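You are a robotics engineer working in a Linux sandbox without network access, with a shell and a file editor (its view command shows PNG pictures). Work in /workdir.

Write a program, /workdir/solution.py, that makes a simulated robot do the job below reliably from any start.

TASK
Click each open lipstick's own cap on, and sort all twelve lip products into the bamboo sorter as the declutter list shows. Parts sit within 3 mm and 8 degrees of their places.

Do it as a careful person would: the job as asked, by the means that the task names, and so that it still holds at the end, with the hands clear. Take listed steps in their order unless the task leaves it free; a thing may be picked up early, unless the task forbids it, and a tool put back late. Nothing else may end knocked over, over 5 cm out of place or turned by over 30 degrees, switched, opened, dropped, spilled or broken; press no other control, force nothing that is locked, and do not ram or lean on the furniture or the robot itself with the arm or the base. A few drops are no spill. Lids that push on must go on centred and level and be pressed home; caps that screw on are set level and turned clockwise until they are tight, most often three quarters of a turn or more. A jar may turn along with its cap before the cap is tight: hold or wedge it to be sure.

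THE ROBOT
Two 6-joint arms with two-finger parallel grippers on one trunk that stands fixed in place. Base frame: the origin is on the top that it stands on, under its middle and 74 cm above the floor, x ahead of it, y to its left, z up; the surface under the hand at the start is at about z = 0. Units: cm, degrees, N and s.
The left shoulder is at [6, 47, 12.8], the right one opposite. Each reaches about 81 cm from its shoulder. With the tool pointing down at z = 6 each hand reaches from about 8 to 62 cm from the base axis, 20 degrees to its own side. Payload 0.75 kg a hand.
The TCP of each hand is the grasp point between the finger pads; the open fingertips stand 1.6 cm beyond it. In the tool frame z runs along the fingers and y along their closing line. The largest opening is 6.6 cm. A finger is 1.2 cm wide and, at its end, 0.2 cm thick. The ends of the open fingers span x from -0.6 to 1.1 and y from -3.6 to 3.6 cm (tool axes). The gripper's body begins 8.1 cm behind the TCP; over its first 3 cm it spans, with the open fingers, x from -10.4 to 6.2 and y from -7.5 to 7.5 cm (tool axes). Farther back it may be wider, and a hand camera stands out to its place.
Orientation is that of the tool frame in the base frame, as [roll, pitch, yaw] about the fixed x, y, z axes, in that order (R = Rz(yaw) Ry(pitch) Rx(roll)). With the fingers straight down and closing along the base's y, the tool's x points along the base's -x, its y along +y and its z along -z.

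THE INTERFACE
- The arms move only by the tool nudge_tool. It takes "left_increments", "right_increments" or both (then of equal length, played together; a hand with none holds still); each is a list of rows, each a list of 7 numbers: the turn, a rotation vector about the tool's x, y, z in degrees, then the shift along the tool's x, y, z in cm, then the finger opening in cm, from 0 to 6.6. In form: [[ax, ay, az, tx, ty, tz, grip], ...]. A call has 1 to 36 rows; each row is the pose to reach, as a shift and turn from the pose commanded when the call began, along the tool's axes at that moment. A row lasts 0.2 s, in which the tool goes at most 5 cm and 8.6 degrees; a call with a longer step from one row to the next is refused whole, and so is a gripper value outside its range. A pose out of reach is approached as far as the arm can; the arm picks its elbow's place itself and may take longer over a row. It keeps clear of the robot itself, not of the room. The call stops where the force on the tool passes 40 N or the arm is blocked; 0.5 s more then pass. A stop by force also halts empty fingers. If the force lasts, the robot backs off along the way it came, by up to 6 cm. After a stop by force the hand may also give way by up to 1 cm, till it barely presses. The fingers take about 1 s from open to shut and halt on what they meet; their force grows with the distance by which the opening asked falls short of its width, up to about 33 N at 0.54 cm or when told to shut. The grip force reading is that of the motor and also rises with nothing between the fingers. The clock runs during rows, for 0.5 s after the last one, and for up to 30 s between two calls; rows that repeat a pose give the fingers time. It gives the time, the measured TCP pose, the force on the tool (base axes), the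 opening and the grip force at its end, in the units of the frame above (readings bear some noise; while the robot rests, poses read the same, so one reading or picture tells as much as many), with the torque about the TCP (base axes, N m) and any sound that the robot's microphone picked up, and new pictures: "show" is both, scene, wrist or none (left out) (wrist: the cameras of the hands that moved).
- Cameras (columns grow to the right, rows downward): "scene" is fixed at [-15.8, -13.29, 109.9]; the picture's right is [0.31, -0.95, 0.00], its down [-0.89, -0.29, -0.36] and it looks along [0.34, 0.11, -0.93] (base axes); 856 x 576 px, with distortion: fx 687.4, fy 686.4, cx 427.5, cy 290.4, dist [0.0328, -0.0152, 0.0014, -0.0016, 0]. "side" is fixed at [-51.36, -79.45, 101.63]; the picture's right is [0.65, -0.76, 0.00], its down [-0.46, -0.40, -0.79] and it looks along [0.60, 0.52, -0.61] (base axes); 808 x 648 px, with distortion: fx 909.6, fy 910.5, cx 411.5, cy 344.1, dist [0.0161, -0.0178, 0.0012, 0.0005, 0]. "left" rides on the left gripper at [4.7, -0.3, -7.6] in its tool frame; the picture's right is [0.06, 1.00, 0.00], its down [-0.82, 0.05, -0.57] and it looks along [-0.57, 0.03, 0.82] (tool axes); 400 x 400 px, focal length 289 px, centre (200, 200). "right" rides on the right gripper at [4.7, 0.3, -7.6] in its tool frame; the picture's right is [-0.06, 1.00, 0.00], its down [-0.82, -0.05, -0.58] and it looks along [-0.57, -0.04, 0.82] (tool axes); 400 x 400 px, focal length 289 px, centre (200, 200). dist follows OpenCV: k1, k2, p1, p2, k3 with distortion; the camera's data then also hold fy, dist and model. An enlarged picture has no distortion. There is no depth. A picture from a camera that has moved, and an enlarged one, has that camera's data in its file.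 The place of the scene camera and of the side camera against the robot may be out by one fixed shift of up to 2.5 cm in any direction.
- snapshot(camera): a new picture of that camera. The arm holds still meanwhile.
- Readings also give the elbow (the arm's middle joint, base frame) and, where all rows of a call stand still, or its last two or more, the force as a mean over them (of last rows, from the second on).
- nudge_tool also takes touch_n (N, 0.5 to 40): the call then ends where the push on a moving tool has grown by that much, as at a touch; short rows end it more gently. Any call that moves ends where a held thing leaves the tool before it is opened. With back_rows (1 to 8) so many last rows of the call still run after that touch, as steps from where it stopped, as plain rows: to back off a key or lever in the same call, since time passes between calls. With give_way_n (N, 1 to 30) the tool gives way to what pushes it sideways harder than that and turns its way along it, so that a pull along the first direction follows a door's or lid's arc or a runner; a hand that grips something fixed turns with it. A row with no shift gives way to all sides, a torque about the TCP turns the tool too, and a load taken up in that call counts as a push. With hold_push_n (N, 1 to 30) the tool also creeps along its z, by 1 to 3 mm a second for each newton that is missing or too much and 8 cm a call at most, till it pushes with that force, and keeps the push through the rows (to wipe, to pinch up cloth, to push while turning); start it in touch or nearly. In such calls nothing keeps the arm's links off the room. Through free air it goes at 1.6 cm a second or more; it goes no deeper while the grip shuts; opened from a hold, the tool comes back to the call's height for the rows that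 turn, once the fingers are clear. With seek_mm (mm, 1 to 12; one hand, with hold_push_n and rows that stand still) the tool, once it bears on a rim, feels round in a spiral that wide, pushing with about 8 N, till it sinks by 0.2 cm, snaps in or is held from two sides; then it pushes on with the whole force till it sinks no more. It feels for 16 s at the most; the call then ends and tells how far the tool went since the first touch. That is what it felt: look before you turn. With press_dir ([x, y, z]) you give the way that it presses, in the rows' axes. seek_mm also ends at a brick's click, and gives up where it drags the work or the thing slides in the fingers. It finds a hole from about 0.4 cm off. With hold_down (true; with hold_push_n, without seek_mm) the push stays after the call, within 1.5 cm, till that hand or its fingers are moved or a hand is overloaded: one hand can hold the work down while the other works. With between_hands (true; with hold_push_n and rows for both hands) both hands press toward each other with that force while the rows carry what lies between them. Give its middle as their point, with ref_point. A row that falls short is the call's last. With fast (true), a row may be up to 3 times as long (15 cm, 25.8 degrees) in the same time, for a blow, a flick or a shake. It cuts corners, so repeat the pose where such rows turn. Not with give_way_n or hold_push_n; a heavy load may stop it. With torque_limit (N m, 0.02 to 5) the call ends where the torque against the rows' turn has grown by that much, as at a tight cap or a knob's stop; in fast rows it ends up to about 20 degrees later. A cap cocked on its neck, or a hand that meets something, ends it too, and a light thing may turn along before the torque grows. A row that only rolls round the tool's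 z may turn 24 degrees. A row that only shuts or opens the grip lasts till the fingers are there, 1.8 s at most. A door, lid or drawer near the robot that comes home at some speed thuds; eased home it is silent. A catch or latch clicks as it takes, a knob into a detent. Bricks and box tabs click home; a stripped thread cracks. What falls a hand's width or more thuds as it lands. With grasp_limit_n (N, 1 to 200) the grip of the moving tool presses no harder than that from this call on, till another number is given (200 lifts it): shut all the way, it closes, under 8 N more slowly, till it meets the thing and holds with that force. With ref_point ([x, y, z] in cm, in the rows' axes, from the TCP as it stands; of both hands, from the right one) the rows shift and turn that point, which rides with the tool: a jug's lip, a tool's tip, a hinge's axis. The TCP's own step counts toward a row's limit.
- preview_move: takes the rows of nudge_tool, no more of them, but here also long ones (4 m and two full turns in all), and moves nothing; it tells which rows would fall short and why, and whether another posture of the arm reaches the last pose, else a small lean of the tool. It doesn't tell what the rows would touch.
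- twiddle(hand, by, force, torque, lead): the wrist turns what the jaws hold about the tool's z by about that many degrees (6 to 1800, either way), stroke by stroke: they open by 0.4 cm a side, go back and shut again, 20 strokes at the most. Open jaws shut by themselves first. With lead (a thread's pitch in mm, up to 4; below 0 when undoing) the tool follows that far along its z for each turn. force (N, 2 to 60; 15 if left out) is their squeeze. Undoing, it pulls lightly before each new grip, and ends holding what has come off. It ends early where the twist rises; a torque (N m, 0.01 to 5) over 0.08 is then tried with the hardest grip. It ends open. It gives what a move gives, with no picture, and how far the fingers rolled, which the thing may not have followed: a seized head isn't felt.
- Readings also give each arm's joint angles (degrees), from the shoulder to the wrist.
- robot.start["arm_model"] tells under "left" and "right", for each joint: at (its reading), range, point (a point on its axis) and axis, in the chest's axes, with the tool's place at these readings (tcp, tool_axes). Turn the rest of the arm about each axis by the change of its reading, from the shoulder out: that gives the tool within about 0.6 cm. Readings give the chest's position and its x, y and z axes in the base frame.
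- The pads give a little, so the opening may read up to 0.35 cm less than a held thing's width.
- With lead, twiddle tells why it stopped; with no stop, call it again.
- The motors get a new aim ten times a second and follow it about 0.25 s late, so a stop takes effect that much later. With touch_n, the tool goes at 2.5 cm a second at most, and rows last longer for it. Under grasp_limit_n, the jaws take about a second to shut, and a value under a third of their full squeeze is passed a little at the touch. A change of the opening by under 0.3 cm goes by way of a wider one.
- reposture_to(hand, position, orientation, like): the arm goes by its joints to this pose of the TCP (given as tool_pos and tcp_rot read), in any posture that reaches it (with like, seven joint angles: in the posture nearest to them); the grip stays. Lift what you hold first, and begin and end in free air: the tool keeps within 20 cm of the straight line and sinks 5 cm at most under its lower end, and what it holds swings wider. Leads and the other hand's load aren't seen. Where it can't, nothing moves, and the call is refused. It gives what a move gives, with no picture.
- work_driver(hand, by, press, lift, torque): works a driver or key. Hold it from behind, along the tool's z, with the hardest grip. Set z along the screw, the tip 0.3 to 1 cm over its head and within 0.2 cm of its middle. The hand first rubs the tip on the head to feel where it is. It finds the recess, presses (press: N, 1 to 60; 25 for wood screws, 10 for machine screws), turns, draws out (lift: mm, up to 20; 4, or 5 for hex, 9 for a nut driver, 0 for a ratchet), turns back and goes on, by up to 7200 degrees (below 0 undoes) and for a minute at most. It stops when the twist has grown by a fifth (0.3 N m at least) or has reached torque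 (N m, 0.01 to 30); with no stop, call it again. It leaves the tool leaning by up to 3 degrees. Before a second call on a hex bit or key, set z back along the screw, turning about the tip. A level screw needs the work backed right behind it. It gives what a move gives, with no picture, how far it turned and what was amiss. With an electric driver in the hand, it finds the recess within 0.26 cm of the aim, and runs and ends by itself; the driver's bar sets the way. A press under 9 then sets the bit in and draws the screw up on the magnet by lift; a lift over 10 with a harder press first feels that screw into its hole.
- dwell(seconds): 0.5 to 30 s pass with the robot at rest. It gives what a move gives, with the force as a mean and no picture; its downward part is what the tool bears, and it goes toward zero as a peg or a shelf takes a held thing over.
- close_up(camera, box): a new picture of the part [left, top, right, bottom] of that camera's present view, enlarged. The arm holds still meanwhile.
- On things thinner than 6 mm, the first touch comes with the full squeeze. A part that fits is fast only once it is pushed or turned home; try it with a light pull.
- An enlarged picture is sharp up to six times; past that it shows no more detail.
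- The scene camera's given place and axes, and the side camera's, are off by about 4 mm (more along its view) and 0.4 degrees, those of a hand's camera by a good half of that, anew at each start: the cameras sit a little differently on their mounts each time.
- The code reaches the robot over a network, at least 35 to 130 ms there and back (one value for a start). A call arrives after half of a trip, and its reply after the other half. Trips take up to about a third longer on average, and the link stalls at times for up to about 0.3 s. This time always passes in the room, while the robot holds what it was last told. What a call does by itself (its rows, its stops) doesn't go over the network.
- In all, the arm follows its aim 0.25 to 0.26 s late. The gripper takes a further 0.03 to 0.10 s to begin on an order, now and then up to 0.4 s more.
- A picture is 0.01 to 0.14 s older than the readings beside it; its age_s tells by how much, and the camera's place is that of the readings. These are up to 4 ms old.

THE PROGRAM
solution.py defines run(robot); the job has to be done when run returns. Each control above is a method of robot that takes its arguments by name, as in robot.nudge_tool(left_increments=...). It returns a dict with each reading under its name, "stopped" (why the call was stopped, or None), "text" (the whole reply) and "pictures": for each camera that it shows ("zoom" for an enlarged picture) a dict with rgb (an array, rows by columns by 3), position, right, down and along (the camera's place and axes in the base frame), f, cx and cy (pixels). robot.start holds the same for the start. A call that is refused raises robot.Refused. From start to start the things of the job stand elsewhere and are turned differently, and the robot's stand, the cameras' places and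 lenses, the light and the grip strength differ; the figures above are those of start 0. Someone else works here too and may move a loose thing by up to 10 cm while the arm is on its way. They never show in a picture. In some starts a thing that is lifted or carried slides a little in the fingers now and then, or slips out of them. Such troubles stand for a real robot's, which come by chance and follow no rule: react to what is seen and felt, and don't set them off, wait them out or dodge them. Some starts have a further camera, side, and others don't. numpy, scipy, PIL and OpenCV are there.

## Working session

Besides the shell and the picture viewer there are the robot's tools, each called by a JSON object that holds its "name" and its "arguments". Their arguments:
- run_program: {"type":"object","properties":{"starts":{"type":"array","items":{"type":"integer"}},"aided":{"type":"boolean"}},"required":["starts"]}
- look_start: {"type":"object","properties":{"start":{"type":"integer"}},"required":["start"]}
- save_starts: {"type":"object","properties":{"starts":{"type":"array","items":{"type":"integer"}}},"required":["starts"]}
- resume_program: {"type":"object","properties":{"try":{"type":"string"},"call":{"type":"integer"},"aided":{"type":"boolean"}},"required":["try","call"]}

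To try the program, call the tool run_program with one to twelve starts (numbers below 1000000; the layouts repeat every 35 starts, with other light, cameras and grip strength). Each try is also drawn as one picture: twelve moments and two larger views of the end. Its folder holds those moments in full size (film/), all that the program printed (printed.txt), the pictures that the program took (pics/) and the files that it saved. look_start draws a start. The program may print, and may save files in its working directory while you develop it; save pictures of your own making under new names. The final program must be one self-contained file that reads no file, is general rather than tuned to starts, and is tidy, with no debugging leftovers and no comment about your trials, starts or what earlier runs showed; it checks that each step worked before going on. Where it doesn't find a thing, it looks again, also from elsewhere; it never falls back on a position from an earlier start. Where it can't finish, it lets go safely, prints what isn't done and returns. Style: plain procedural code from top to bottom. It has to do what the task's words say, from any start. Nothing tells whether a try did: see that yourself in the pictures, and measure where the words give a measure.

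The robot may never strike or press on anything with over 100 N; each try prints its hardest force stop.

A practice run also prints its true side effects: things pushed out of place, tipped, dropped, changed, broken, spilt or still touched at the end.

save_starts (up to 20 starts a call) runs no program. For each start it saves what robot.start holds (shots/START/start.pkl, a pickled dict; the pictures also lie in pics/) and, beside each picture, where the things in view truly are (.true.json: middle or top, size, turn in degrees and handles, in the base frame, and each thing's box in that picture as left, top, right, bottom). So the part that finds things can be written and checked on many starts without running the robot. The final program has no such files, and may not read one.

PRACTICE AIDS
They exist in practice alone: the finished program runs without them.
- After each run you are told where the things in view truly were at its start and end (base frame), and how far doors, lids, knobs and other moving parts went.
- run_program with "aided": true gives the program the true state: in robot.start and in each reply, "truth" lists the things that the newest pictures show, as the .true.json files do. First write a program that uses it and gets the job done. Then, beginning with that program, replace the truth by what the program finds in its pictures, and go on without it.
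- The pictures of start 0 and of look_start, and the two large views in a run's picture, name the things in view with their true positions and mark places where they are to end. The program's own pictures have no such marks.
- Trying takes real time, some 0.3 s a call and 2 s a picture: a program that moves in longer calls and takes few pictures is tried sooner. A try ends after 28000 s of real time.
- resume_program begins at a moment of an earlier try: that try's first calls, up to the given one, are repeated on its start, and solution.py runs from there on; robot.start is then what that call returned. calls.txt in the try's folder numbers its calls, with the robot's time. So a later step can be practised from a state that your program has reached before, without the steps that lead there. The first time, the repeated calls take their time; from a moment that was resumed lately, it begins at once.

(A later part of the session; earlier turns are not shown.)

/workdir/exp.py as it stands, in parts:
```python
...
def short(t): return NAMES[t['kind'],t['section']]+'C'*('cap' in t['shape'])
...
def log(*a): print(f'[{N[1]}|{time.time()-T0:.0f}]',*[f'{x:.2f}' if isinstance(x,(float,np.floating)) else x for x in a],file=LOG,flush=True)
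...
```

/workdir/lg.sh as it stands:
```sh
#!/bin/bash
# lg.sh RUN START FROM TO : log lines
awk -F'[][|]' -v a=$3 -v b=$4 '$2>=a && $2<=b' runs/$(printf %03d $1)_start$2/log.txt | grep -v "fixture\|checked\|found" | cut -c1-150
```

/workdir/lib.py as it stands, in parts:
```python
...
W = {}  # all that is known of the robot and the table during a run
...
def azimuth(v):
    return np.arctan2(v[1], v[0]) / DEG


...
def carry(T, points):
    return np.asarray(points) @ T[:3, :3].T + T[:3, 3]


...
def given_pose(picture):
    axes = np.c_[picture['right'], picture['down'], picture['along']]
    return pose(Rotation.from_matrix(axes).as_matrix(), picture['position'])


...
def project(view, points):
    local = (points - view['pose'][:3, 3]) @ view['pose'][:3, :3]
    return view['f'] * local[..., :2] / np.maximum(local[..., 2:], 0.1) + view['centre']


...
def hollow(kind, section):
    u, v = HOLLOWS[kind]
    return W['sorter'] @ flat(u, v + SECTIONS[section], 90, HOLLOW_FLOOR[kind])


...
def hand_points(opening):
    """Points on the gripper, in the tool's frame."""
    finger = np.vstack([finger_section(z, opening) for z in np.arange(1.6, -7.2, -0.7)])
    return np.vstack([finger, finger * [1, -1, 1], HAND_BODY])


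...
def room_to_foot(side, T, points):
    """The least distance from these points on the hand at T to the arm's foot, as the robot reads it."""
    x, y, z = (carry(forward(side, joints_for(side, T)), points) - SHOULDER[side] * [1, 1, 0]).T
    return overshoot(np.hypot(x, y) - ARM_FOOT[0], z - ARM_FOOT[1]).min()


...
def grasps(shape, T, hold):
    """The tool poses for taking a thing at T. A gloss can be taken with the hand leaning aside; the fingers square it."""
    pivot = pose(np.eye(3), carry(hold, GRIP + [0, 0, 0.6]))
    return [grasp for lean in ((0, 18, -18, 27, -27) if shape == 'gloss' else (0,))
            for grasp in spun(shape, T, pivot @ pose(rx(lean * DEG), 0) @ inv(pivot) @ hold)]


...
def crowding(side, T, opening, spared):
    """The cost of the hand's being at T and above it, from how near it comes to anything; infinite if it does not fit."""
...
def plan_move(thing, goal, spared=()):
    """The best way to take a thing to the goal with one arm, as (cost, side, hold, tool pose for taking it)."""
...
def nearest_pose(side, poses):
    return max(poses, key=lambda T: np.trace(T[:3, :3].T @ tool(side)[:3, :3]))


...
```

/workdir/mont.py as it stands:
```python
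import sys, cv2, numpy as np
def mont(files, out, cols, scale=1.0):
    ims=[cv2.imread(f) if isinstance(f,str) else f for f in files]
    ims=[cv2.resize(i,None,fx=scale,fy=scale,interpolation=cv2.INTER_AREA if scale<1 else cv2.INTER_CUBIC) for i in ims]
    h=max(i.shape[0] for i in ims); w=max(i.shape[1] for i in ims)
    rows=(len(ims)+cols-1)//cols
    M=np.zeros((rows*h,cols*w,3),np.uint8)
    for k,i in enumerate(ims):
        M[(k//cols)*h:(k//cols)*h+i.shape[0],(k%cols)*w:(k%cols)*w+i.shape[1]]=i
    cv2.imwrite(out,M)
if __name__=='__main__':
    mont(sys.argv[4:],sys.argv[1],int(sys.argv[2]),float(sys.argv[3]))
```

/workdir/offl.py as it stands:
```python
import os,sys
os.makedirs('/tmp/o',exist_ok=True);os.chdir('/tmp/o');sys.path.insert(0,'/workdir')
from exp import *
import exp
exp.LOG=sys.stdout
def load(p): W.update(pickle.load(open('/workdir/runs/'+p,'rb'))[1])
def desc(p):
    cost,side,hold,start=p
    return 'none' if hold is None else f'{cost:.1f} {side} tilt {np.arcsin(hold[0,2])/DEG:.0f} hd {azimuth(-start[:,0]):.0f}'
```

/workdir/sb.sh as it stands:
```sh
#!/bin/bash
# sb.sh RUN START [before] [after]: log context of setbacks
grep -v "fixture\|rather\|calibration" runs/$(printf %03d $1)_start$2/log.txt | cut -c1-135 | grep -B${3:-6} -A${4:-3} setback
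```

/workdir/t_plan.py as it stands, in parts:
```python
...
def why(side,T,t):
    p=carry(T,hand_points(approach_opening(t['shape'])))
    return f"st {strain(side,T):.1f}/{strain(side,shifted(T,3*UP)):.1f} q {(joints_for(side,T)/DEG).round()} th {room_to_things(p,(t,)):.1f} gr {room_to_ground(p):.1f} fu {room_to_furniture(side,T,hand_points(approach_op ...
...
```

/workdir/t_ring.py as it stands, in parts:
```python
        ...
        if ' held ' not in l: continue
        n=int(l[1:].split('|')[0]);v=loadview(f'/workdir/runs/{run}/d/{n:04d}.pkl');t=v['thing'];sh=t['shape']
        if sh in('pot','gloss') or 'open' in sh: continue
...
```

{"name": "run_program", "arguments": {"starts": [69,46,80,59]}}

```text
start 69: the program ran to its end; ended at 1196 s after 764 calls; force stops 0; side effects: none; picture: runs/036_start69/film.png
truly, at the start (base frame, cm): slim wine lipstick middle [40.6, 28.4, 4.8], turned -90.0 degrees; slim sand lipstick middle [40.6, 37.6, 4.8], turned -90.0 degrees; slim tangerine lipstick middle [35.4, 33.0, 4.8], turned -90.0 degrees; toffee lipstick middle [48.6, 38.0, 3.4], turned -113.0 degrees; magenta lipstick middle [46.2, 0.9, 3.4], turned -103.0 degrees; grape lipstick middle [20.6, -3.7, 3.4], turned 11.0 degrees; lemon balm pot middle [28.0, -52.9, 1.2], turned -66.0 degrees; blueberry balm pot middle [21.6, -31.4, 1.2], turned 78.0 degrees; lime balm pot middle [54.9, -37.6, 1.2], turned -137.0 degrees; square aqua gloss middle [41.6, -55.2, 0.9], turned 173.0 degrees; square ruby gloss middle [17.4, -13.8, 0.9], turned 12.0 degrees; square amber gloss middle [29.6, -41.2, 1.3], turned 98.0 degrees; slim wine lipstick cap middle [44.5, 31.4, 2.1], turned -50.0 degrees; slim sand lipstick cap middle [20.4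, 8.6, 2.1], turned 9.0 degrees; slim tangerine lipstick cap middle [45.1, 33.3, 0.7], turned -103.0 degrees; toffee lipstick cap middle [21.1, 19.1, 1.9], turned -165.0 degrees
truly, at the end (base frame, cm): slim wine lipstick middle [40.0, 14.1, 4.9], turned -108.0 degrees; slim sand lipstick middle [40.0, 1.2, 4.9], turned -132.0 degrees; slim tangerine lipstick middle [40.0, -11.5, 4.9], turned -95.0 degrees; toffee lipstick middle [40.0, 8.0, 4.2], turned -156.0 degrees; magenta lipstick middle [40.0, -4.8, 4.2], turned -95.0 degrees; grape lipstick middle [40.0, -17.5, 4.2], turned -17.0 degrees; lemon balm pot middle [35.1, 11.1, 3.3], turned 49.0 degrees; blueberry balm pot middle [35.1, -1.7, 3.3], turned 85.0 degrees; lime balm pot middle [35.1, -14.5, 3.3], turned -107.0 degrees; square aqua gloss middle [30.5, 11.0, 3.2], turned -90.0 degrees; square ruby gloss middle [30.6, -1.7, 3.2], turned 90.0 degrees; square amber gloss middle [30.6, -14.4, 3.2], turned -90.0 degrees; slim wine lipstick cap middle [40.0, 14.1, 7.5], turned -92.0 degrees; slim sand lipstick cap middle [40.0, 1.2, 7.5], turned 27.0 degrees; slim tangerine lipstick cap middle [40.0, -11.5, 7.5], turned 172.0 degrees; toffee lipstick cap middle [40.0, 8.0, 6.2], turned -160.0 degrees
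Setback: the GIVE AWAY wide lipstick's cap is not where it was
Setback: the KEEP gloss cannot be brought to its place as it is held
All six caps are on and all twelve products are in the sorter.

start 46: the program ran to its end; ended at 1672 s after 655 calls; force stops 0; side effects: none; picture: runs/036_start46/film.png
truly, at the start (base frame, cm): slim wine lipstick middle [41.9, 32.6, 4.8], turned -93.0 degrees; slim sand lipstick middle [42.4, 41.7, 4.8], turned -93.0 degrees; slim tangerine lipstick middle [36.9, 37.4, 4.8], turned -93.0 degrees; toffee lipstick middle [38.5, 53.3, 3.4], turned 116.0 degrees; magenta lipstick middle [17.4, 31.5, 1.0], turned -91.0 degrees; grape lipstick middle [25.6, 33.4, 1.0], turned -100.0 degrees; lemon balm pot middle [10.7, -33.5, 1.2], turned 144.0 degrees; blueberry balm pot middle [10.8, -14.2, 1.2], turned -83.0 degrees; lime balm pot middle [40.9, -30.4, 1.6], turned 37.0 degrees; square aqua gloss middle [16.7, 0.2, 0.9], turned -66.0 degrees; square ruby gloss middle [21.9, -46.9, 0.9], turned -15.0 degrees; square amber gloss middle [48.3, -39.1, 0.9], turned 86.0 degrees; slim wine lipstick cap middle [46.0, 21.2, 2.1], turned -51.0 degrees; slim sand lipstick cap middle [20.0, 39.3, 2.1], turned -32.0 degrees; slim tangerine lipstick cap middle [26.2, 41.0, 2.1], turned 88.0 degrees; toffee lipstick cap middle [21.5, 44.0, 1.9], turned -140.0 degrees
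truly, at the end (base frame, cm): slim wine lipstick middle [41.9, 32.6, 4.8], turned -93.0 degrees; slim sand lipstick middle [42.4, 41.8, 4.8], turned -93.0 degrees; slim tangerine lipstick middle [37.0, 37.5, 4.8], turned -93.0 degrees; toffee lipstick middle [40.0, 13.0, 4.2], turned 135.0 degrees; magenta lipstick middle [40.0, 0.2, 4.2], turned -86.0 degrees; grape lipstick middle [40.0, -12.5, 4.2], turned 33.0 degrees; lemon balm pot middle [35.1, 16.0, 3.3], turned -176.0 degrees; blueberry balm pot middle [35.0, 3.2, 3.3], turned -126.0 degrees; lime balm pot middle [35.1, -9.6, 3.3], turned 67.0 degrees; square aqua gloss middle [30.5, 15.9, 3.2], turned -90.0 degrees; square ruby gloss middle [30.6, 3.3, 3.2], turned 90.0 degrees; square amber gloss middle [30.5, -9.5, 3.2], turned 90.0 degrees; slim wine lipstick cap middle [46.0, 21.2, 2.1], turned -51.0 degrees; slim sand lipstick cap middle [42.4, 41.8, 7.4], turned -11.0 degrees; slim tangerine lipstick cap middle [37.0, 37.5, 7.4], turned 86.0 degrees; toffee lipstick cap middle [40.0, 13.0, 6.2], turned -84.0 degrees
Setback: the KEEP wide lipstick's cap is not where it was
enough

start 80: the program ran to its end; ended at 1526 s after 848 calls; force stops 0; side effects: none; picture: runs/036_start80/film.png
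truly, at the start (base frame, cm): slim wine lipstick middle [35.1, 28.2, 4.8], turned -92.0 degrees; slim sand lipstick middle [35.4, 37.4, 4.8], turned -92.0 degrees; slim tangerine lipstick middle [30.0, 32.9, 4.8], turned -92.0 degrees; toffee lipstick middle [16.8, 12.4, 3.4], turned 95.0 degrees; magenta lipstick middle [11.0, 32.4, 3.4], turned -176.0 degrees; grape lipstick middle [41.2, 15.4, 3.4], turned -39.0 degrees; lemon balm pot middle [36.4, -31.3, 1.6], turned 18.0 degrees; blueberry balm pot middle [8.9, -19.2, 1.2], turned -71.0 degrees; lime balm pot middle [24.8, -37.0, 1.6], turned -179.0 degrees; square aqua gloss middle [19.0, -47.4, 0.9], turned -82.0 degrees; square ruby gloss middle [28.5, -47.9, 0.9], turned -174.0 degrees; square amber gloss middle [49.0, -43.6, 0.9], turned 31.0 degrees; slim wine lipstick cap middle [44.2, 29.6, 2.1], turned -90.0 degrees; slim sand lipstick cap middle [38.3, 25.0, 2.1], turned -46.0 degrees; slim tangerine lipstick cap middle [26.5, 40.7, 2.1], turned -78.0 degrees; toffee lipstick cap middle [46.5, 24.3, 1.9], turned -100.0 degrees
truly, at the end (base frame, cm): slim wine lipstick middle [35.0, 14.1, 4.9], turned -110.0 degrees; slim sand lipstick middle [34.9, 1.2, 4.9], turned -129.0 degrees; slim tangerine lipstick middle [35.0, -11.6, 4.9], turned -97.0 degrees; toffee lipstick middle [35.0, 8.0, 4.2], turned 112.0 degrees; magenta lipstick middle [35.0, -4.8, 4.2], turned -38.0 degrees; grape lipstick middle [35.0, -17.5, 4.2], turned -105.0 degrees; lemon balm pot middle [30.1, 11.1, 3.3], turned 60.0 degrees; blueberry balm pot middle [30.1, -1.7, 3.3], turned -113.0 degrees; lime balm pot middle [30.2, -14.6, 3.3], turned -149.0 degrees; square aqua gloss middle [25.6, 10.9, 3.2], turned -90.0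 degrees; square ruby gloss middle [25.6, -1.8, 3.2], turned -90.0 degrees; square amber gloss middle [25.5, -14.4, 3.2], turned 90.0 degrees; slim wine lipstick cap middle [35.0, 14.1, 7.5], turned -122.0 degrees; slim sand lipstick cap middle [34.9, 1.2, 7.5], turned 155.0 degrees; slim tangerine lipstick cap middle [35.0, -11.6, 7.5], turned -97.0 degrees; toffee lipstick cap middle [35.0, 8.0, 6.2], turned -71.0 degrees
Setback: the MAYBE slim lipstick's cap is not where it was
Setback: the KEEP gloss cannot be brought to its place as it is held
Setback: the KEEP gloss cannot be brought to its place as it is held
All six caps are on and all twelve products are in the sorter.

start 59: the program ran to its end; ended at 1689 s after 998 calls; force stops 0; side effects: none; picture: runs/036_start59/film.png
truly, at the start (base frame, cm): slim wine lipstick middle [39.4, 26.6, 4.8], turned -99.0 degrees; slim sand lipstick middle [40.9, 35.7, 4.8], turned -99.0 degrees; slim tangerine lipstick middle [35.1, 32.0, 4.8], turned -99.0 degrees; toffee lipstick middle [42.8, 45.4, 3.4], turned 90.0 degrees; magenta lipstick middle [26.8, 44.9, 1.0], turned -161.0 degrees; grape lipstick middle [46.8, -2.7, 3.4], turned -94.0 degrees; lemon balm pot middle [36.0, -29.8, 1.6], turned 144.0 degrees; blueberry balm pot middle [28.6, -54.6, 1.2], turned 148.0 degrees; lime balm pot middle [42.6, -28.9, 1.6], turned -161.0 degrees; square aqua gloss middle [21.8, -42.2, 0.9], turned -76.0 degrees; square ruby gloss middle [46.4, -17.7, 0.9], turned 79.0 degrees; square amber gloss middle [37.5, -39.6, 1.3], turned -85.0 degrees; slim wine lipstick cap middle [46.3, 34.5, 2.1], turned -113.0 degrees; slim sand lipstick cap middle [46.5, 28.9, 2.1], turned -18.0 degrees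; slim tangerine lipstick cap middle [38.1, 44.8, 2.1], turned 139.0 degrees; toffee lipstick cap middle [21.2, 22.8, 1.9], turned 167.0 degrees
truly, at the end (base frame, cm): slim wine lipstick middle [40.0, 14.0, 4.9], turned -108.0 degrees; slim sand lipstick middle [40.0, 1.3, 4.9], turned -133.0 degrees; slim tangerine lipstick middle [40.0, -11.5, 4.9], turned -108.0 degrees; toffee lipstick middle [40.0, 8.0, 4.2], turned 48.0 degrees; magenta lipstick middle [40.0, -4.8, 4.2], turned -111.0 degrees; grape lipstick middle [40.0, -17.6, 4.2], turned -99.0 degrees; lemon balm pot middle [35.2, 11.1, 3.3], turned 150.0 degrees; blueberry balm pot middle [35.0, -1.7, 3.3], turned -157.0 degrees; lime balm pot middle [35.1, -14.6, 3.3], turned -155.0 degrees; square aqua gloss middle [30.6, 11.1, 3.2], turned 89.0 degrees; square ruby gloss middle [30.5, -1.7, 3.2], turned 90.0 degrees; square amber gloss middle [30.7, -14.4, 3.2], turned -90.0 degrees; slim wine lipstick cap middle [40.0, 14.0, 7.5], turned -132.0 degrees; slim sand lipstick cap middle [40.0, 1.3, 7.5], turned -62.0 degrees; slim tangerine lipstick cap middle [40.0, -11.6, 7.5], turned 97.0 degrees; toffee lipstick cap middle [40.0, 8.0, 6.2], turned -175.0 degrees
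Setback: the hand does not fit round the KEEP gloss as planned
Setback: the hand does not fit round the KEEP gloss as planned
Setback: the MAYBE gloss cannot be brought to its place as it is held
Setback: the MAYBE gloss cannot be brought to its place as it is held
Setback: the hand does not fit round the KEEP gloss as planned
All six caps are on and all twelve products are in the sorter.
```

```bash
cd /workdir; grep "== plan\|setback\|found\|checked\|!!" runs/036_start46/log.txt | cut -c1-170
```

```text
[22|158] found scene wine:0NONE wineC:39 sand:51 sandC:49 magenta:47L grape:49L
[68|328] checked wine:0NONE wineC:42 sand:51 sandC:48 magenta:52L grape:54L
[68|334] found scene wine:0NONE wineC:42 sand:51 sandC:48 magenta:52L grape:54L
[70|352] found left -10 24 wine:0NONE wineC:42 sand:51 sandC:48 magenta:52L grape:54L
[72|366] found left -45 24 wine:0NONE wineC:42 sand:51 sandC:48 magenta:52L grape:54L
[74|380] found left -85 24 wine:0NONE wineC:42 sand:51 sandC:48 magenta:52L grape:54L
[77|398] found left -85 40 wine:0NONE wineC:42 sand:51 sandC:48 magenta:52L grape:54L
[79|409] found left -50 42 wine:0NONE wineC:42 sand:51 sandC:48 magenta:52L grape:54L
[81|421] found left -15 42 wine:0NONE wineC:42 sand:51 sandC:48 magenta:52L grape:54L
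[84|438] found right 10 24 wine:0NONE wineC:42 sand:51 sandC:48 magenta:52L grape:54L
[86|452] found right 45 24 wine:0NONE wineC:42 sand:51 sandC:48 magenta:52L grape:54L
[88|466] found right 85 24 wine:0NONE wineC:42 sand:51 sandC:48 magenta:52L grape:54L
[90|476] found right 85 40 wine:0NONE wineC:42 sand:51 sandC:48 magenta:52L grape:54L
[92|486] found right 50 42 wine:0NONE wineC:42 sand:51 sandC:48 magenta:52L grape:54L
[94|497] found right 15 42 wine:0NONE wineC:42 sand:51 sandC:48 magenta:52L grape:54L
[94|497] == plan toffeeC 0.75 left tilt 0.00 heading -12.00 [21.83 43.92  3.9 ] -> [38.44 53.39  3.6 ]
[99|516] setback the KEEP wide lipstick's cap is not where it was
[112|549] checked wine:0NONE wineC:41 toffeeC:79NONE sand:50 sandC:46 magenta:51L grape:52L
[113|563] found scene wine:0NONE wineC:41 sand:50 sandC:46 magenta:51L grape:52L
[115|574] found left -10 24 wine:0NONE wineC:41 sand:50 sandC:46 magenta:51L grape:52L
[117|587] found left -45 24 wine:0NONE wineC:41 sand:50 sandC:46 magenta:51L grape:52L
[119|602] found left -85 24 wine:0NONE wineC:41 sand:50 sandC:46 magenta:51L grape:52L
[122|617] found left -85 40 wine:45 wineC:41 sand:50 sandC:46 magenta:51L grape:52L
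[122|661] == plan toffeeC 2.83 left tilt 0.00 heading -96.00 [26.76 43.09  3.9 ] -> [38.44 53.39  3.6 ]
[147|754] !! nudge_tool None snap
[150|810] == plan sandC 0.22 left tilt 0.00 heading -24.00 [20.3  39.13  4.3 ] -> [42.38 41.93  5.28]
[175|901] !! nudge_tool None snap
[179|989] == plan tangerineC 0.00 left tilt 0.00 heading -12.00 [26.52 40.92  4.3 ] -> [36.92 37.5   5.28]
[205|1081] !! nudge_tool None snap
[208|1188] == plan magenta 1.17 left tilt 90.00 heading 178.64 [16.69 31.53  2.  ] -> [17.37 14.71  0.98]
[230|1372] == plan magenta 2.70 left tilt 62.00 heading -71.14 [19.22  9.06  1.72] -> [21.5  5.5  0. ]
[250|1513] == plan magentaC 0.00 left tilt 0.00 heading -48.00 [25.62 26.55  3.9 ] -> [20.73  5.18  3.6 ]
[274|1592] !! nudge_tool None snap
[278|1647] == plan grape 1.22 left tilt -90.00 heading -9.05 [25.49 33.39  2.  ] -> [10.6  -8.38  0.98]
[302|1763] == plan grape 2.86 right tilt 62.00 heading 82.98 [11.26 -2.88  1.72] -> [21.5 -9.5  0. ]
[329|1893] == plan grapeC 1.37 left tilt 12.00 heading -24.00 [46.31 47.41  4.06] -> [21.62 -9.57  3.6 ]
[357|1996] !! nudge_tool None snap
[361|2110] == plan aqua 0.08 left tilt 0.00 heading -65.80 [16.6   0.62  2.5 ] -> [30.58 16.02  2.35]
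[385|2334] == plan ruby 2.18 right tilt 0.00 heading -15.54 [ 21.5  -46.81   2.5 ] -> [30.59  3.22  2.35]
[417|2509] == plan amber 0.37 right tilt 0.00 heading 85.17 [ 48.38 -39.56   2.5 ] -> [30.6  -9.58  2.35]
[454|2758] == plan lemon 0.51 right tilt 0.00 heading 72.00 [ 10.67 -33.43   2.95] -> [20. -2.  0.]
[480|2931] == plan lemon 0.14 left tilt 0.00 heading -72.00 [19.94 -2.19  2.95] -> [35.08 16.02  2.1 ]
[507|3155] == plan blueberry 1.19 right tilt 12.00 heading 84.00 [ 10.84 -14.03   3.11] -> [35.09  3.22  2.1 ]
[534|3384] == plan lime 0.04 right tilt 0.00 heading 12.00 [ 41.29 -30.31   3.35] -> [35.1  -9.58  2.1 ]
[561|3603] == plan toffee 0.42 left tilt 0.00 heading -60.00 [38.77 52.95  6.9 ] -> [39.98 13.02  0.8 ]
[590|3858] == plan magenta 1.13 left tilt 12.00 heading -72.00 [21.75  5.06  7.06] -> [39.99  0.22  0.8 ]
[620|4107] == plan grape 0.11 right tilt 0.00 heading 60.00 [21.63 -9.41  6.9 ] -> [ 40.   -12.58   0.8 ]
```

```bash
cd /workdir; ./sb.sh 36 59 7 2 | cut -c1-135; echo; ./sb.sh 36 80 7 2 | tail -22; echo;  ./sb.sh 36 69 7 2 | tail -11
```

```text
[325|1280] push [-0.11  0.02 -0.18] 0.15
[326|1281] !! nudge_tool None snap
[326|1281] push [-0.06  0.13 -0.06] 0.24
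[327|1283] push [-0.06  0.25  0.07] 0.08
[330|1288] locate magenta 0.81 0.74 [21.46 -0.58  0.  ] moved [0.03 0.1  0.  ]
[332|1291] == plan aqua 4.06 right tilt 22.00 heading -77.82 [ 21.8  -41.22   2.74] -> [30.59 11.01  2.35]
[335|1310] locate aqua 0.81 0.62 [ 21.84 -42.32  -0.  ] moved [-0.14 -0.27 -0.  ]
[336|1311] setback the hand does not fit round the KEEP gloss as planned
[349|1360] checked sand:44 blueberry:3NONE
[349|1365] found scene sand:44 blueberry:3NONE
--
[355|1399] found left -85 24 sand:44 blueberry:3NONE
[357|1405] found left -85 40 sand:44 blueberry:3NONE
[359|1412] found left -50 42 sand:44 blueberry:3NONE
[361|1417] found left -15 42 sand:44 blueberry:3NONE
[364|1430] found right 10 24 sand:44
[373|1437] == plan aqua 4.83 right tilt 22.00 heading -76.48 [ 21.36 -40.33   2.74] -> [30.59 11.01  2.35]
[375|1445] locate aqua 0.82 0.69 [ 21.74 -42.2    0.  ] moved [-0.1   0.11  0.  ]
[376|1446] setback the hand does not fit round the KEEP gloss as planned
[389|1485] checked sand:43 blueberry:2NONE
[389|1491] found scene sand:43 blueberry:2NONE
--
[445|1612] push [ 0.08  0.08 -0.68] 0.00
[446|1613] push [ 0.03 -0.04 -0.36] 0.10
[447|1614] push [ 0.03 -0.04 -0.36] 0.43
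[448|1616] push [ 0.04 -0.05 -0.34] 0.75
[449|1617] held ruby 0.67 0.74 change [ 0.04  0.25 -0.07  0.01  0.   -0.02]
[449|1617] down [-0.14 -0.1  -0.35] 2.02
[451|1622] held ruby 0.67 0.75 change [ 0.13 -0.29  0.07 -0.01 -0.01  0.02]
[451|1622] setback the MAYBE gloss cannot be brought to its place as it is held
[456|1632] held ruby 0.65 0.79 change [-0.35 -0.48  0.11 -0.01 -0.    0.05]
[465|1662] checked sand:44 blueberry:1NONE ruby:68held
--
[495|1767] lined up [-0.15  0.02  0.18] 0.81
[496|1769] push [ 0.07 -0.06 -0.7 ] 0.06
[497|1770] push [ 0.05 -0.05 -0.42] 0.20
[498|1772] push [ 0.04 -0.05 -0.39] 0.55
[499|1773] held ruby 0.66 0.78 change [ 0.36 -0.71  0.12 -0.02  0.01 -0.1 ]
[499|1773] down [-0.13 -0.11 -0.49] 1.27
[501|1777] held ruby 0.62 0.83 change [ 0.3   0.01  0.16  0.   -0.01  0.  ]
[501|1777] setback the MAYBE gloss cannot be brought to its place as it is held
[506|1787] held ruby 0.66 0.87 change [ 0.39 -1.63 -0.13  0.02 -0.01  0.1 ]
[515|1817] checked sand:44 blueberry:2NONE ruby:68held
--
[889|2896] push [ 0.02 -0.14 -0.36] 0.00
[890|2898] push [-0.02 -0.15 -0.08] 0.05
[891|2900] held tangerine 0.94 0.87 change [ 0.1   1.64 -0.04  0.04 -0.   -0.05]
[891|2900] down [ 0.05  0.02 -0.13] 1.84
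[894|2907] locate tangerine 0.99 0.83 [ 40.18 -11.62   0.8 ] moved [0.08 0.05 0.  ]
[894|2909] == plan aqua 5.83 right tilt 30.00 heading -75.66 [ 21.2  -40.08   2.76] -> [30.6  11.01  2.35]
[896|2919] locate aqua 0.83 0.80 [ 21.77 -42.16   0.  ] moved [0.03 0.05 0.  ]
[897|2920] setback the hand does not fit round the KEEP gloss as planned
[910|2953] checked wine:51 sand:56
[921|2966] == plan aqua 6.31 right tilt 22.00 heading -75.45 [ 21.56 -41.34   2.99] -> [30.6  11.01  2.35]

--
[743|2580] lined up [-0.04  0.02  0.11] 1.15
[744|2583] push [ 0.   -0.   -0.84] 0.13
[745|2585] push [-0.06 -0.14 -0.7 ] 0.42
[746|2587] push [-0.05 -0.12 -0.34] 0.48
[747|2589] held aqua 0.56 0.82 change [-0.23 -2.56  0.2  -0.01 -0.    0.01]
[747|2589] down [-0.06 -0.27 -0.5 ] 2.49
[749|2595] held aqua 0.64 0.83 change [ 0.12 -0.02 -0.07  0.   -0.   -0.  ]
[749|2595] setback the KEEP gloss cannot be brought to its place as it is held
[754|2607] held aqua 0.72 0.73 change [ 0.11 -0.32 -0.14 -0.07 -0.01  0.12]
[764|2646] checked aqua:71held sand:45
--
[775|2693] hollow [-0.01  0.02  0.21  0.02  0.03  0.09] 0.91 261
[776|2695] push [ 0.02 -0.04 -0.81] 0.05
[777|2696] push [-0.01 -0.09 -0.63] 0.29
[778|2699] push [-0.04 -0.11 -0.41] 0.50
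[779|2700] held aqua 0.63 0.81 change [-0.18 -1.93 -0.04 -0.04 -0.    0.06]
[779|2700] down [-0.11 -0.28 -0.47] 1.65
[781|2706] held aqua 0.63 0.82 change [ 0.19  0.03 -0.22  0.03 -0.01 -0.05]
[781|2706] setback the KEEP gloss cannot be brought to its place as it is held
[786|2720] held aqua 0.70 0.74 change [ 0.21 -0.29  0.19 -0.06  0.01  0.11]
[796|2761] checked aqua:71held sand:45

--
[352|1143] lined up [ 0.07 -0.2  -0.27] 4.10
[353|1146] push [-0.02  0.04 -0.9 ] 0.00
[354|1147] push [-0.   -0.06 -0.78] 0.30
[355|1149] push [-0.04 -0.18 -0.62] 0.57
[356|1151] held aqua 0.74 0.77 change [ 0.93 -1.82  0.04  0.01  0.01 -0.06]
[356|1151] down [ 0.01 -0.35 -0.76] 5.41
[358|1156] held aqua 0.71 0.79 change [-0.57  0.1   0.05  0.   -0.01  0.05]
[358|1156] setback the KEEP gloss cannot be brought to its place as it is held
[363|1167] held aqua 0.82 0.85 change [ 0.47 -0.38 -0.04 -0.01 -0.    0.06]
[373|1206] checked aqua:73held grape:60 amber:51
```

```bash
cd /workdir; ./lg.sh 36 59 418 451 | cut -c1-120; cat > /tmp/a.py <<'EOF'
import sys;sys.path.insert(0,'/workdir')
from offl import *
import glob
for run in sorted(glob.glob('/workdir/runs/0[23][679]_start*')):
    if not any(k in run for k in ('027','029','036')): continue
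    L=open(run+'/log.txt').read().splitlines();out=[]
    for i,l in enumerate(L):
        w=l.split()
        if w[1]=='down' and L[i-1].split()[2] in('aqua','ruby','amber'):
            n=int(l[1:l.find('|')]);v=pickle.load(open(f'{run}/d/{n:04d}.pkl','rb'))
            ih=inv(v['tool'])@v['T'];P=carry(inv(ih),hand_points(1.6))
            tilt=np.arcsin(ih[0,2])/DEG
            push=L[i-2][L[i-2].find('[',2):]
            out.append(f"{L[i-1].split()[2][:3]} t{tilt:.0f} tips {P[:,2].min():.2f} h {-float(push.replace('[',' ').replace(']',' ').split()[2]):.2f}/{-float(l[l.find('[',2):].replace('[',' ').replace(']',' ').split()[2]):.2f}")
    print(run[-11:],' | '.join(out))
EOF
python3 /tmp/a.py
```

```text
[419|1550] == plan ruby 1.02 right tilt 0.00 heading 79.46 [ 46.42 -18.14   2.5 ] -> [30.63 -1.79  2.35]
[421|1556] locate ruby 0.87 0.68 [ 46.51 -17.82   0.  ] moved [ 0.   -0.12  0.  ]
[423|1560] locate ruby 0.86 0.70 [ 46.53 -17.77   0.  ] moved [0.03 0.05 0.  ]
[427|1567] grip [0.16 0.02 0.24] [-0.4   0.57  0.12]
[428|1569] width 1.59
[430|1572] held ruby 0.73 0.82 change [ 0.31  1.03  0.41  0.02  0.05 -0.11]
[432|1583] held ruby 0.67 0.79 change [ 0.52  0.84  0.07  0.   -0.   -0.07]
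[432|1583] askew [1.3  0.18 0.02]
[433|1584] hollow [ 0.09  0.11 -0.04 -0.    0.08  0.06] 0.96 242
[438|1596] held ruby 0.68 0.79 change [ 0.28  0.73 -0.14  0.03  0.01 -0.09]
[438|1596] lined up [-0.27 -0.03 -0.09] 2.13
[439|1598] hollow [ 0.09  0.01  0.03 -0.02  0.09  0.06] 0.87 262
[444|1610] held ruby 0.67 0.77 change [-0.06  0.    0.02 -0.    0.    0.  ]
[444|1610] lined up [-0.26 -0.16  0.05] 2.10
[445|1612] push [ 0.08  0.08 -0.68] 0.00
[446|1613] push [ 0.03 -0.04 -0.36] 0.10
[447|1614] push [ 0.03 -0.04 -0.36] 0.43
[448|1616] push [ 0.04 -0.05 -0.34] 0.75
[449|1617] held ruby 0.67 0.74 change [ 0.04  0.25 -0.07  0.01  0.   -0.02]
[449|1617] down [-0.14 -0.1  -0.35] 2.02
[451|1622] held ruby 0.67 0.75 change [ 0.13 -0.29  0.07 -0.01 -0.01  0.02]
[451|1622] setback the MAYBE gloss cannot be brought to its place as it is held
/027_start1 aqu t2 tips 0.98 h -0.09/-0.08 | aqu t-3 tips 0.48 h 0.20/0.16 | rub t1 tips 0.96 h 0.16/0.20 | amb t-1 tips 0.42 h 0.35/0.49 | amb t2 tips 0.29 h 0.33/0.52 | amb t-1 tips 0.70 h 0.11/-0.02 | amb t-10 tips 0.74 h 0.33/0.43 | amb t-7 tips 0.79 h 0.41/0.40 | amb t-5 tips 0.71 h 0.37/0.49 | amb t-7 tips 0.65 h 0.15/0.17
/027_start3 rub t2 tips 0.93 h -0.15/-0.16 | aqu t-9 tips 0.89 h -0.01/-0.00 | aqu t-0 tips 0.90 h 0.01/-0.06 | aqu t-3 tips 0.58 h 0.14/0.13 | rub t-0 tips 0.71 h 0.12/0.02 | amb t-9 tips 0.71 h 0.11/0.05
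/027_start5 aqu t-1 tips 0.54 h 0.13/0.17 | aqu t1 tips 0.49 h 0.20/0.08 | rub t0 tips 0.69 h -0.00/0.08 | amb t1 tips 0.70 h 0.08/0.14
/027_start6 rub t-1 tips 0.81 h 0.20/0.13 | aqu t-21 tips 0.89 h 0.01/-0.01 | rub t4 tips 0.37 h 0.46/0.48 | rub t5 tips 0.39 h 0.31/0.35 | amb t-3 tips 0.59 h 0.15/0.22
029_start45 rub t2 tips 0.95 h 0.04/0.09 | amb t-3 tips 0.54 h 0.19/0.11
029_start47 aqu t-15 tips 0.67 h 0.15/0.16 | rub t-1 tips 0.60 h 0.03/0.20 | amb t1 tips 0.69 h 0.00/0.04
029_start51 aqu t-4 tips 0.36 h 0.06/0.11 | aqu t1 tips 0.79 h 0.01/0.03 | rub t-32 tips 0.76 h -0.00/0.09 | amb t-3 tips 0.63 h 0.07/0.26
029_start56 aqu t-32 tips 0.52 h 0.82/0.79 | aqu t-31 tips 0.52 h 0.87/0.81 | aqu t-31 tips 0.53 h 0.28/0.22 | rub t0 tips 0.50 h 0.18/0.18 | amb t1 tips 0.66 h 0.16/0.08
036_start46 aqu t-3 tips 0.48 h 0.13/0.20 | rub t-5 tips 0.75 h 0.13/0.08 | amb t-3 tips 0.37 h 0.18/0.23
036_start59 rub t-2 tips 0.29 h 0.34/0.35 | rub t-0 tips 0.28 h 0.39/0.49 | rub t-0 tips 0.31 h 0.24/0.25 | rub t4 tips 0.73 h 0.16/0.27 | amb t1 tips 0.67 h 0.15/0.11 | aqu t-24 tips 0.92 h 0.04/-0.02 | aqu t-12 tips 0.88 h 0.00/0.15
036_start69 aqu t-21 tips 0.79 h 0.27/0.41 | aqu t-16 tips 0.77 h 0.62/0.76 | aqu t-17 tips 0.79 h -0.07/0.05 | aqu t-3 tips 0.55 h 0.14/0.15 | rub t1 tips 0.89 h 0.11/0.06 | amb t-2 tips 0.64 h 0.11/0.24
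036_start80 rub t1 tips 1.00 h 0.04/-0.02 | amb t-3 tips 0.46 h 0.18/0.18 | aqu t-37 tips 0.33 h 0.35/0.55 | aqu t-34 tips 0.34 h 0.34/0.50 | aqu t-32 tips 0.36 h 0.41/0.47 | aqu t-32 tips 0.37 h 0.19/0.19 | aqu t-4 tips 0.53 h 0.13/0.11
```

```bash
cd /workdir; grep -n "wine" runs/036_start46/log.txt | grep -v "found\|checked" | cut -c1-140 | head -30; cat dm.py
```

```text
14:[22|158] borne wineC 0.41 0.51 [-3.22 -2.52 -0.  ] 
27:[77|398] borne wine 0.49 0.45 [-0.97  4.4  -0.  ] 
51:[122|617] borne wine 0.48 0.49 [-0.81  4.5   0.  ] 
import sys,glob,cv2
from mont import mont
# dm.py RUN START n n-m ...   (or several groups separated by /)
fs=[]
for g in ' '.join(sys.argv[1:]).split(' / '):
    a=g.split();r=f'runs/{int(a[0]):03d}_start{a[1]}';al=sorted(glob.glob(r+'/d/[0-9]*.jpg'))
    for x in a[2:]:
        lo,hi=(x.split('-')*2)[:2];fs+=[f for f in al if int(lo)<=int(f[-8:-4])<=int(hi)]
print(len(fs));mont(fs[:20],'v/a.png',5,1)
```

```bash
cd /workdir; cat t_id.py | head -30; cat > /tmp/a.py <<'EOF'
import sys;sys.path.insert(0,'/workdir')
from offl import *
load('036_start46/s122.pkl')
for t in W['things']: print(short(t),t['colour'],None if t['pose'] is None else t['pose'][:3,3],t['refuted'])
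v=pickle.load(open('/workdir/runs/036_start46/d/survey0068.pkl','rb'))
c=project(v,np.array([40,33,3.])).astype(int)
im=v['rgb'][max(0,c[1]-230):c[1]+200,max(0,c[0]-330):c[0]+330]
cv2.imwrite('/workdir/v/a.png',cv2.resize(im,None,fx=1.6,fy=1.6,interpolation=cv2.INTER_CUBIC)[:,:,::-1])
EOF
python3 /tmp/a.py
```

```text
from offl import *
import glob
def loadview(f):
    v=pickle.load(open(f,'rb'));v['log']=np.log(v['rgb'].astype(np.float32)+6);return v
def other(shape): return shape.replace('open ','')+' cap' if 'open' in shape else 'open '+shape[:4]
if __name__=='__main__':
  for run in sys.argv[1:]:
    load(run+'/'+sorted(os.path.basename(f) for f in glob.glob(f'/workdir/runs/{run}/s??.pkl'))[0])
    lines=[l for l in open(f'/workdir/runs/{run}/log.txt') if ' locate ' in l]
    for l in lines:
        n=int(l[1:].split('|')[0]);v=loadview(f'/workdir/runs/{run}/d/{n:04d}.pkl');t=v['thing']
        if t['shape']==t['kind'] or n>400: continue
        prepare_search(v);T=v['T'];o=dict(t,shape=other(t['shape']))
        a=fit_thing(v,t['shape'],T,.15);b=fit_thing(v,o['shape'],T,.15)
        print(run[-1],n,short(t),f"own {likeness(v,t,a[0])[0]:.2f} {a[1]:.2f} {a[2]}  other {likeness(v,o,b[0])[0]:.2f} {b[1]:.2f} {b[2]}", '<<<' if b[1]>a[1]-.1 else '')
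wine [0. 0. 0.] [-0.81  4.5   0.  ] []
wineC [0. 0. 0.] [-3.22 -2.52 -0.  ] []
toffee [76. 47. 34.] [38.44 53.39 -0.  ] []
toffeeC [76. 47. 34.] [26.8  43.44 -0.  ] [array([21.45, 44.08, -0.  ])]
lemon [163. 138.  38.] [ 10.56 -33.76  -0.  ] []
aqua [ 43. 112. 110.] [16.79  0.21 -0.  ] []
sand [152. 122.  96.] [42.38 41.93  0.7 ] []
sandC [152. 122.  96.] [19.98 39.28  0.  ] []
magenta [163.  52. 104.] [20.74 31.43  0.99] []
magentaC [163.  52. 104.] [25.38 26.81 -0.  ] []
blueberry [ 45.  61. 110.] [ 10.82 -14.17  -0.  ] []
ruby [143.  29.  36.] [ 21.94 -46.94  -0.  ] []
tangerine [171.  79.  34.] [36.92 37.5   0.7 ] []
tangerineC [171.  79.  34.] [26.18 41.   -0.  ] []
grape [ 74.  44. 100.] [28.8  32.86  0.98] []
grapeC [ 74.  44. 100.] [46.19 47.46  0.  ] []
lime [ 68. 111.  47.] [ 40.95 -30.38   0.4 ] []
amber [157. 109.  37.] [ 48.42 -39.11  -0.  ] []
```

View /workdir/v/a.png

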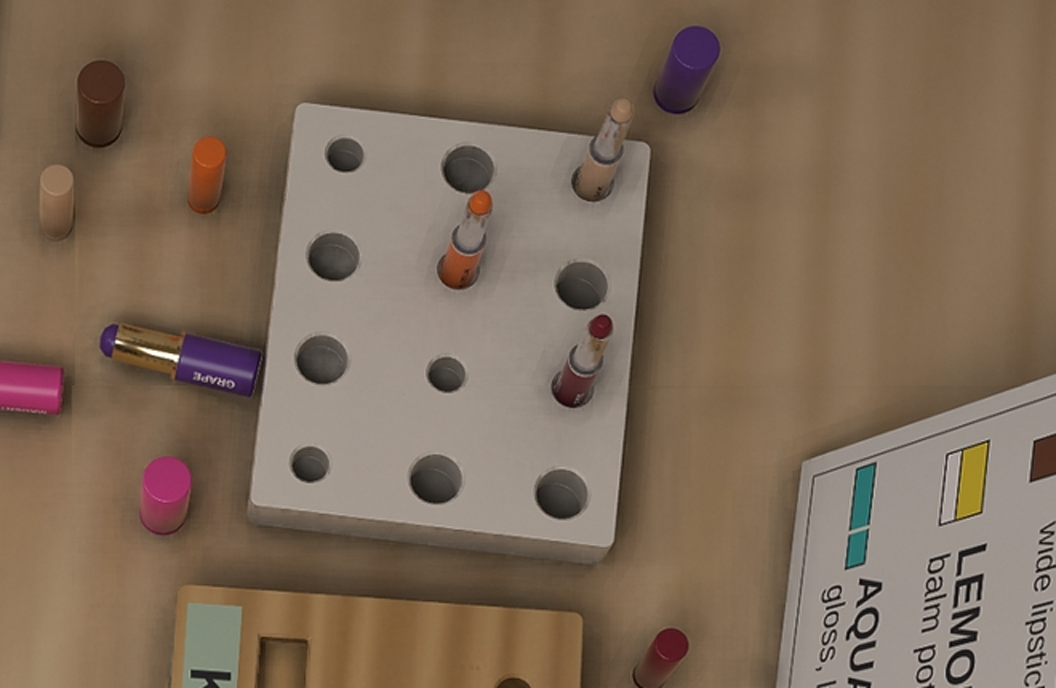

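```bash
cd /workdir; cat > /tmp/a.py <<'EOF'
import sys;sys.path.insert(0,'/workdir')
from offl import *
load('036_start46/s122.pkl')
v=pickle.load(open('/workdir/runs/036_start46/d/survey0068.pkl','rb'))
P=carry(W['list']@SHEET,[[20.8,c+4.05,0] for c in COLUMNS]);print(P,project(v,P),v['rgb'].shape,project({'pose':W['scene_pose'],**W['lens']['scene']},P),W['lens']['scene'])
cv2.imwrite('/workdir/v/a.png',cv2.resize(v['rgb'],None,fx=.5,fy=.5,interpolation=cv2.INTER_AREA)[:,:,::-1])
import glob,json
L={**pickle.load(open('/workdir/lay0.pkl','rb')),**pickle.load(open('/workdir/lay1.pkl','rb'))}
for s in range(35):
    st=pickle.load(open(f'/workdir/shots/{s}/start.pkl','rb'));p=st['pictures']['scene']
    lens={'pose':given_pose(p),'f':p['f'],'centre':np.array([p['cx'],p['cy']])}
    P=carry(L[s]['list']@SHEET,[[20.8,c+4.05,0] for c in COLUMNS]);u=project(lens,P)
    print(s,p['rgb'].shape[:2],u[:,1].round(), end=' | ')
EOF
python3 /tmp/a.py
```

```text
[[62.17 26.9  18.01]
 [61.12 13.24 18.01]
 [60.08 -0.42 18.01]] [[1292.53  474.75]
 [1272.94  704.76]
 [1252.41  945.91]] (1931, 1284, 3) [[630.91 180.1 ]
 [625.58 242.67]
 [619.99 308.28]] {'f': 488.2, 'centre': array([427.5, 290.4]), 'size': array([856, 576])}
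0 (576, 856) [54. 74. 94.] | 1 (576, 856) [47. 67. 88.] | 2 (576, 856) [62. 77. 93.] | 3 (576, 856) [147. 163. 179.] | 4 (576, 856) [251. 305. 361.] | 5 (576, 856) [ 76. 115. 155.] | 6 (576, 856) [361. 288. 218.] | 7 (576, 856) [395. 433. 473.] | 8 (576, 856) [ 65.  94. 123.] | 9 (576, 856) [47. 41. 34.] | 10 (576, 856) [106. 134. 162.] | 11 (576, 856) [134. 196. 261.] | 12 (576, 856) [120. 128. 137.] | 13 (576, 856) [140. 186. 235.] | 14 (576, 856) [141. 136. 130.] | 15 (576, 856) [503. 457. 412.] | 16 (576, 856) [35. 40. 45.] | 17 (576, 856) [42. 60. 78.] | 18 (576, 856) [ 79. 125. 174.] | 19 (576, 856) [17. 19. 21.] | 20 (576, 856) [101. 128. 155.] | 21 (576, 856) [ 70.  96. 123.] | 22 (576, 856) [112. 133. 155.] | 23 (576, 856) [131. 170. 210.] | 24 (576, 856) [102. 137. 173.] | 25 (576, 856) [351. 282. 217.] | 26 (576, 856) [50. 41. 32.] | 27 (576, 856) [61. 47. 34.] | 28 (576, 856) [49. 51. 53.] | 29 (576, 856) [ 89. 105. 122.] | 30 (576, 856) [107. 152. 201.] | 31 (576, 856) [191. 154. 118.] | 32 (576, 856) [105. 104. 102.] | 33 (576, 856) [193. 252. 316.] | 34 (576, 856) [378. 303. 235.] | 
```

View /workdir/v/a.png

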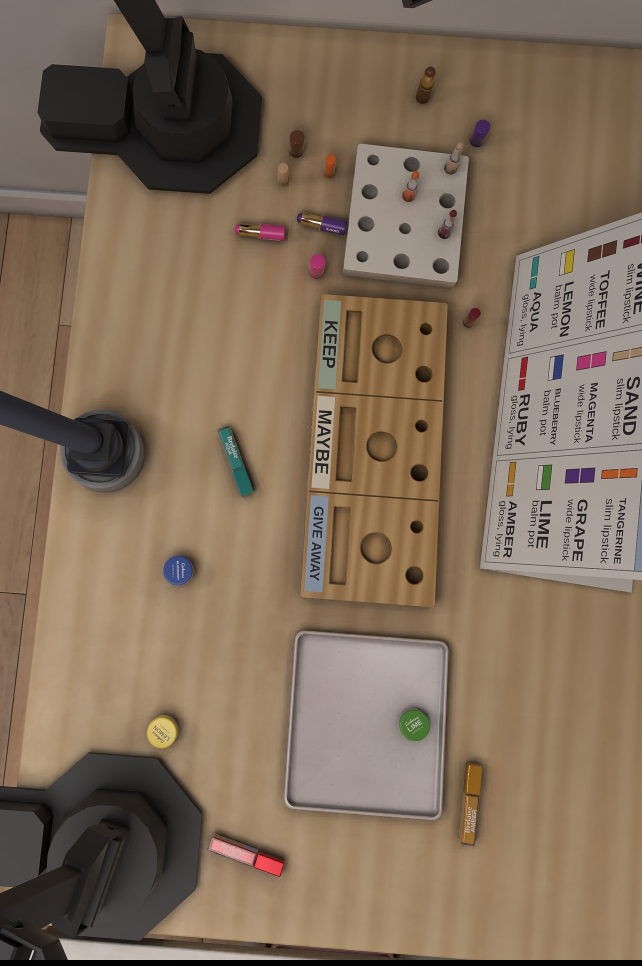

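{"name": "save_starts", "arguments": {"starts": [1000,1001,1002,1003,1004,1005,1006,1007,1008,1009,1010,1011,1012,1013,1014,1015,1016,1017,1018,1019]}}

```text
shots/1000: start.pkl, pics/000_scene.true.json, pics/000_right.true.json, pics/000_left.true.json, pics/000_side.true.json
shots/1001: start.pkl, pics/000_scene.true.json, pics/000_right.true.json, pics/000_left.true.json, pics/000_side.true.json
shots/1002: start.pkl, pics/000_scene.true.json, pics/000_right.true.json, pics/000_left.true.json, pics/000_side.true.json
shots/1003: start.pkl, pics/000_scene.true.json, pics/000_right.true.json, pics/000_left.true.json, pics/000_side.true.json
shots/1004: start.pkl, pics/000_scene.true.json, pics/000_right.true.json, pics/000_left.true.json, pics/000_side.true.json
shots/1005: start.pkl, pics/000_scene.true.json, pics/000_right.true.json, pics/000_left.true.json, pics/000_side.true.json
shots/1006: start.pkl, pics/000_scene.true.json, pics/000_right.true.json, pics/000_left.true.json, pics/000_side.true.json
shots/1007: start.pkl, pics/000_scene.true.json, pics/000_right.true.json, pics/000_left.true.json, pics/000_side.true.json
shots/1008: start.pkl, pics/000_scene.true.json, pics/000_right.true.json, pics/000_left.true.json, pics/000_side.true.json
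shots/1009: start.pkl, pics/000_scene.true.json, pics/000_right.true.json, pics/000_left.true.json, pics/000_side.true.json
shots/1010: start.pkl, pics/000_scene.true.json, pics/000_right.true.json, pics/000_left.true.json, pics/000_side.true.json
shots/1011: start.pkl, pics/000_scene.true.json, pics/000_right.true.json, pics/000_left.true.json, pics/000_side.true.json
shots/1012: start.pkl, pics/000_scene.true.json, pics/000_right.true.json, pics/000_left.true.json, pics/000_side.true.json
shots/1013: start.pkl, pics/000_scene.true.json, pics/000_right.true.json, pics/000_left.true.json, pics/000_side.true.json
shots/1014: start.pkl, pics/000_scene.true.json, pics/000_right.true.json, pics/000_left.true.json, pics/000_side.true.json
shots/1015: start.pkl, pics/000_scene.true.json, pics/000_right.true.json, pics/000_left.true.json, pics/000_side.true.json
shots/1016: start.pkl, pics/000_scene.true.json, pics/000_right.true.json, pics/000_left.true.json, pics/000_side.true.json
shots/1017: start.pkl, pics/000_scene.true.json, pics/000_right.true.json, pics/000_left.true.json, pics/000_side.true.json
shots/1018: start.pkl, pics/000_scene.true.json, pics/000_right.true.json, pics/000_left.true.json, pics/000_side.true.json
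shots/1019: start.pkl, pics/000_scene.true.json, pics/000_right.true.json, pics/000_left.true.json, pics/000_side.true.json
```

```bash
cd /workdir; export OMP_NUM_THREADS=1; cat > /tmp/a.py <<'EOF'
import sys;sys.path.insert(0,'/workdir')
from t_plan import *
import lib
lib.permitted=lambda *a:True
load('036_start59/s894.pkl');t=by('aqua')
cost,side,hold,start=plan_move(t,hollow('gloss',0));print(cost,why(side,start,t),room_to_foot(side,start,hand_points(2.8)))
v=pickle.load(open('/workdir/runs/036_start59/d/0896.pkl','rb'));print(t['pose'][:3,3],azimuth(t['pose'][:3,0]),v['T'][:3,3],azimuth(v['T'][:3,0]));t['pose']=v['T']
W['read'][side]=v['read']
goal=nearest_pose(side,grasps('gloss',t['pose'],hold));print(why(side,goal,t),room_to_foot(side,goal,hand_points(2.8)),crowding(side,goal,2.6,(t,)))
EOF
python3 /tmp/a.py; grep -h "grip " runs/0{27,29,36}*/log.txt | tr -d '[]' | awk '{print $5}' | sort -n | awk '{a[NR]=$1} END{for(i=0;i<=10;i++) printf "%s ", a[int(1+(NR-1)*i/10)]; print NR}'; sed -n '/^ *89[4-7] /p' runs/036_start59/calls.txt | cut -c1-200
```

```text
5.828702514670892 st 1.2/1.1 q [ 52.  -8. 149. -24.  60. 145.] th 9.0 gr 0.9 fu 1.4 cr 0.6 1.4263082365729576
[ 21.74 -42.2    0.  ] -75.66374202249169 [ 21.77 -42.16   0.  ] -75.4500261596079
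st 1.2/1.1 q [ 53.  -8. 149. -24.  60. 145.] th 9.0 gr 0.9 fu 1.4 cr 0.6 1.4388207542605222 0.5907952686134265
-1.7 -0.11 -0.08 -0.06 -0.05 -0.03 -0.01 0. 0.03 0.07 0.24 251
894 1542.3 s close_up
895 1550.4 s nudge_tool
896 1550.5 s close_up
897 1551.1 s preview_move
```

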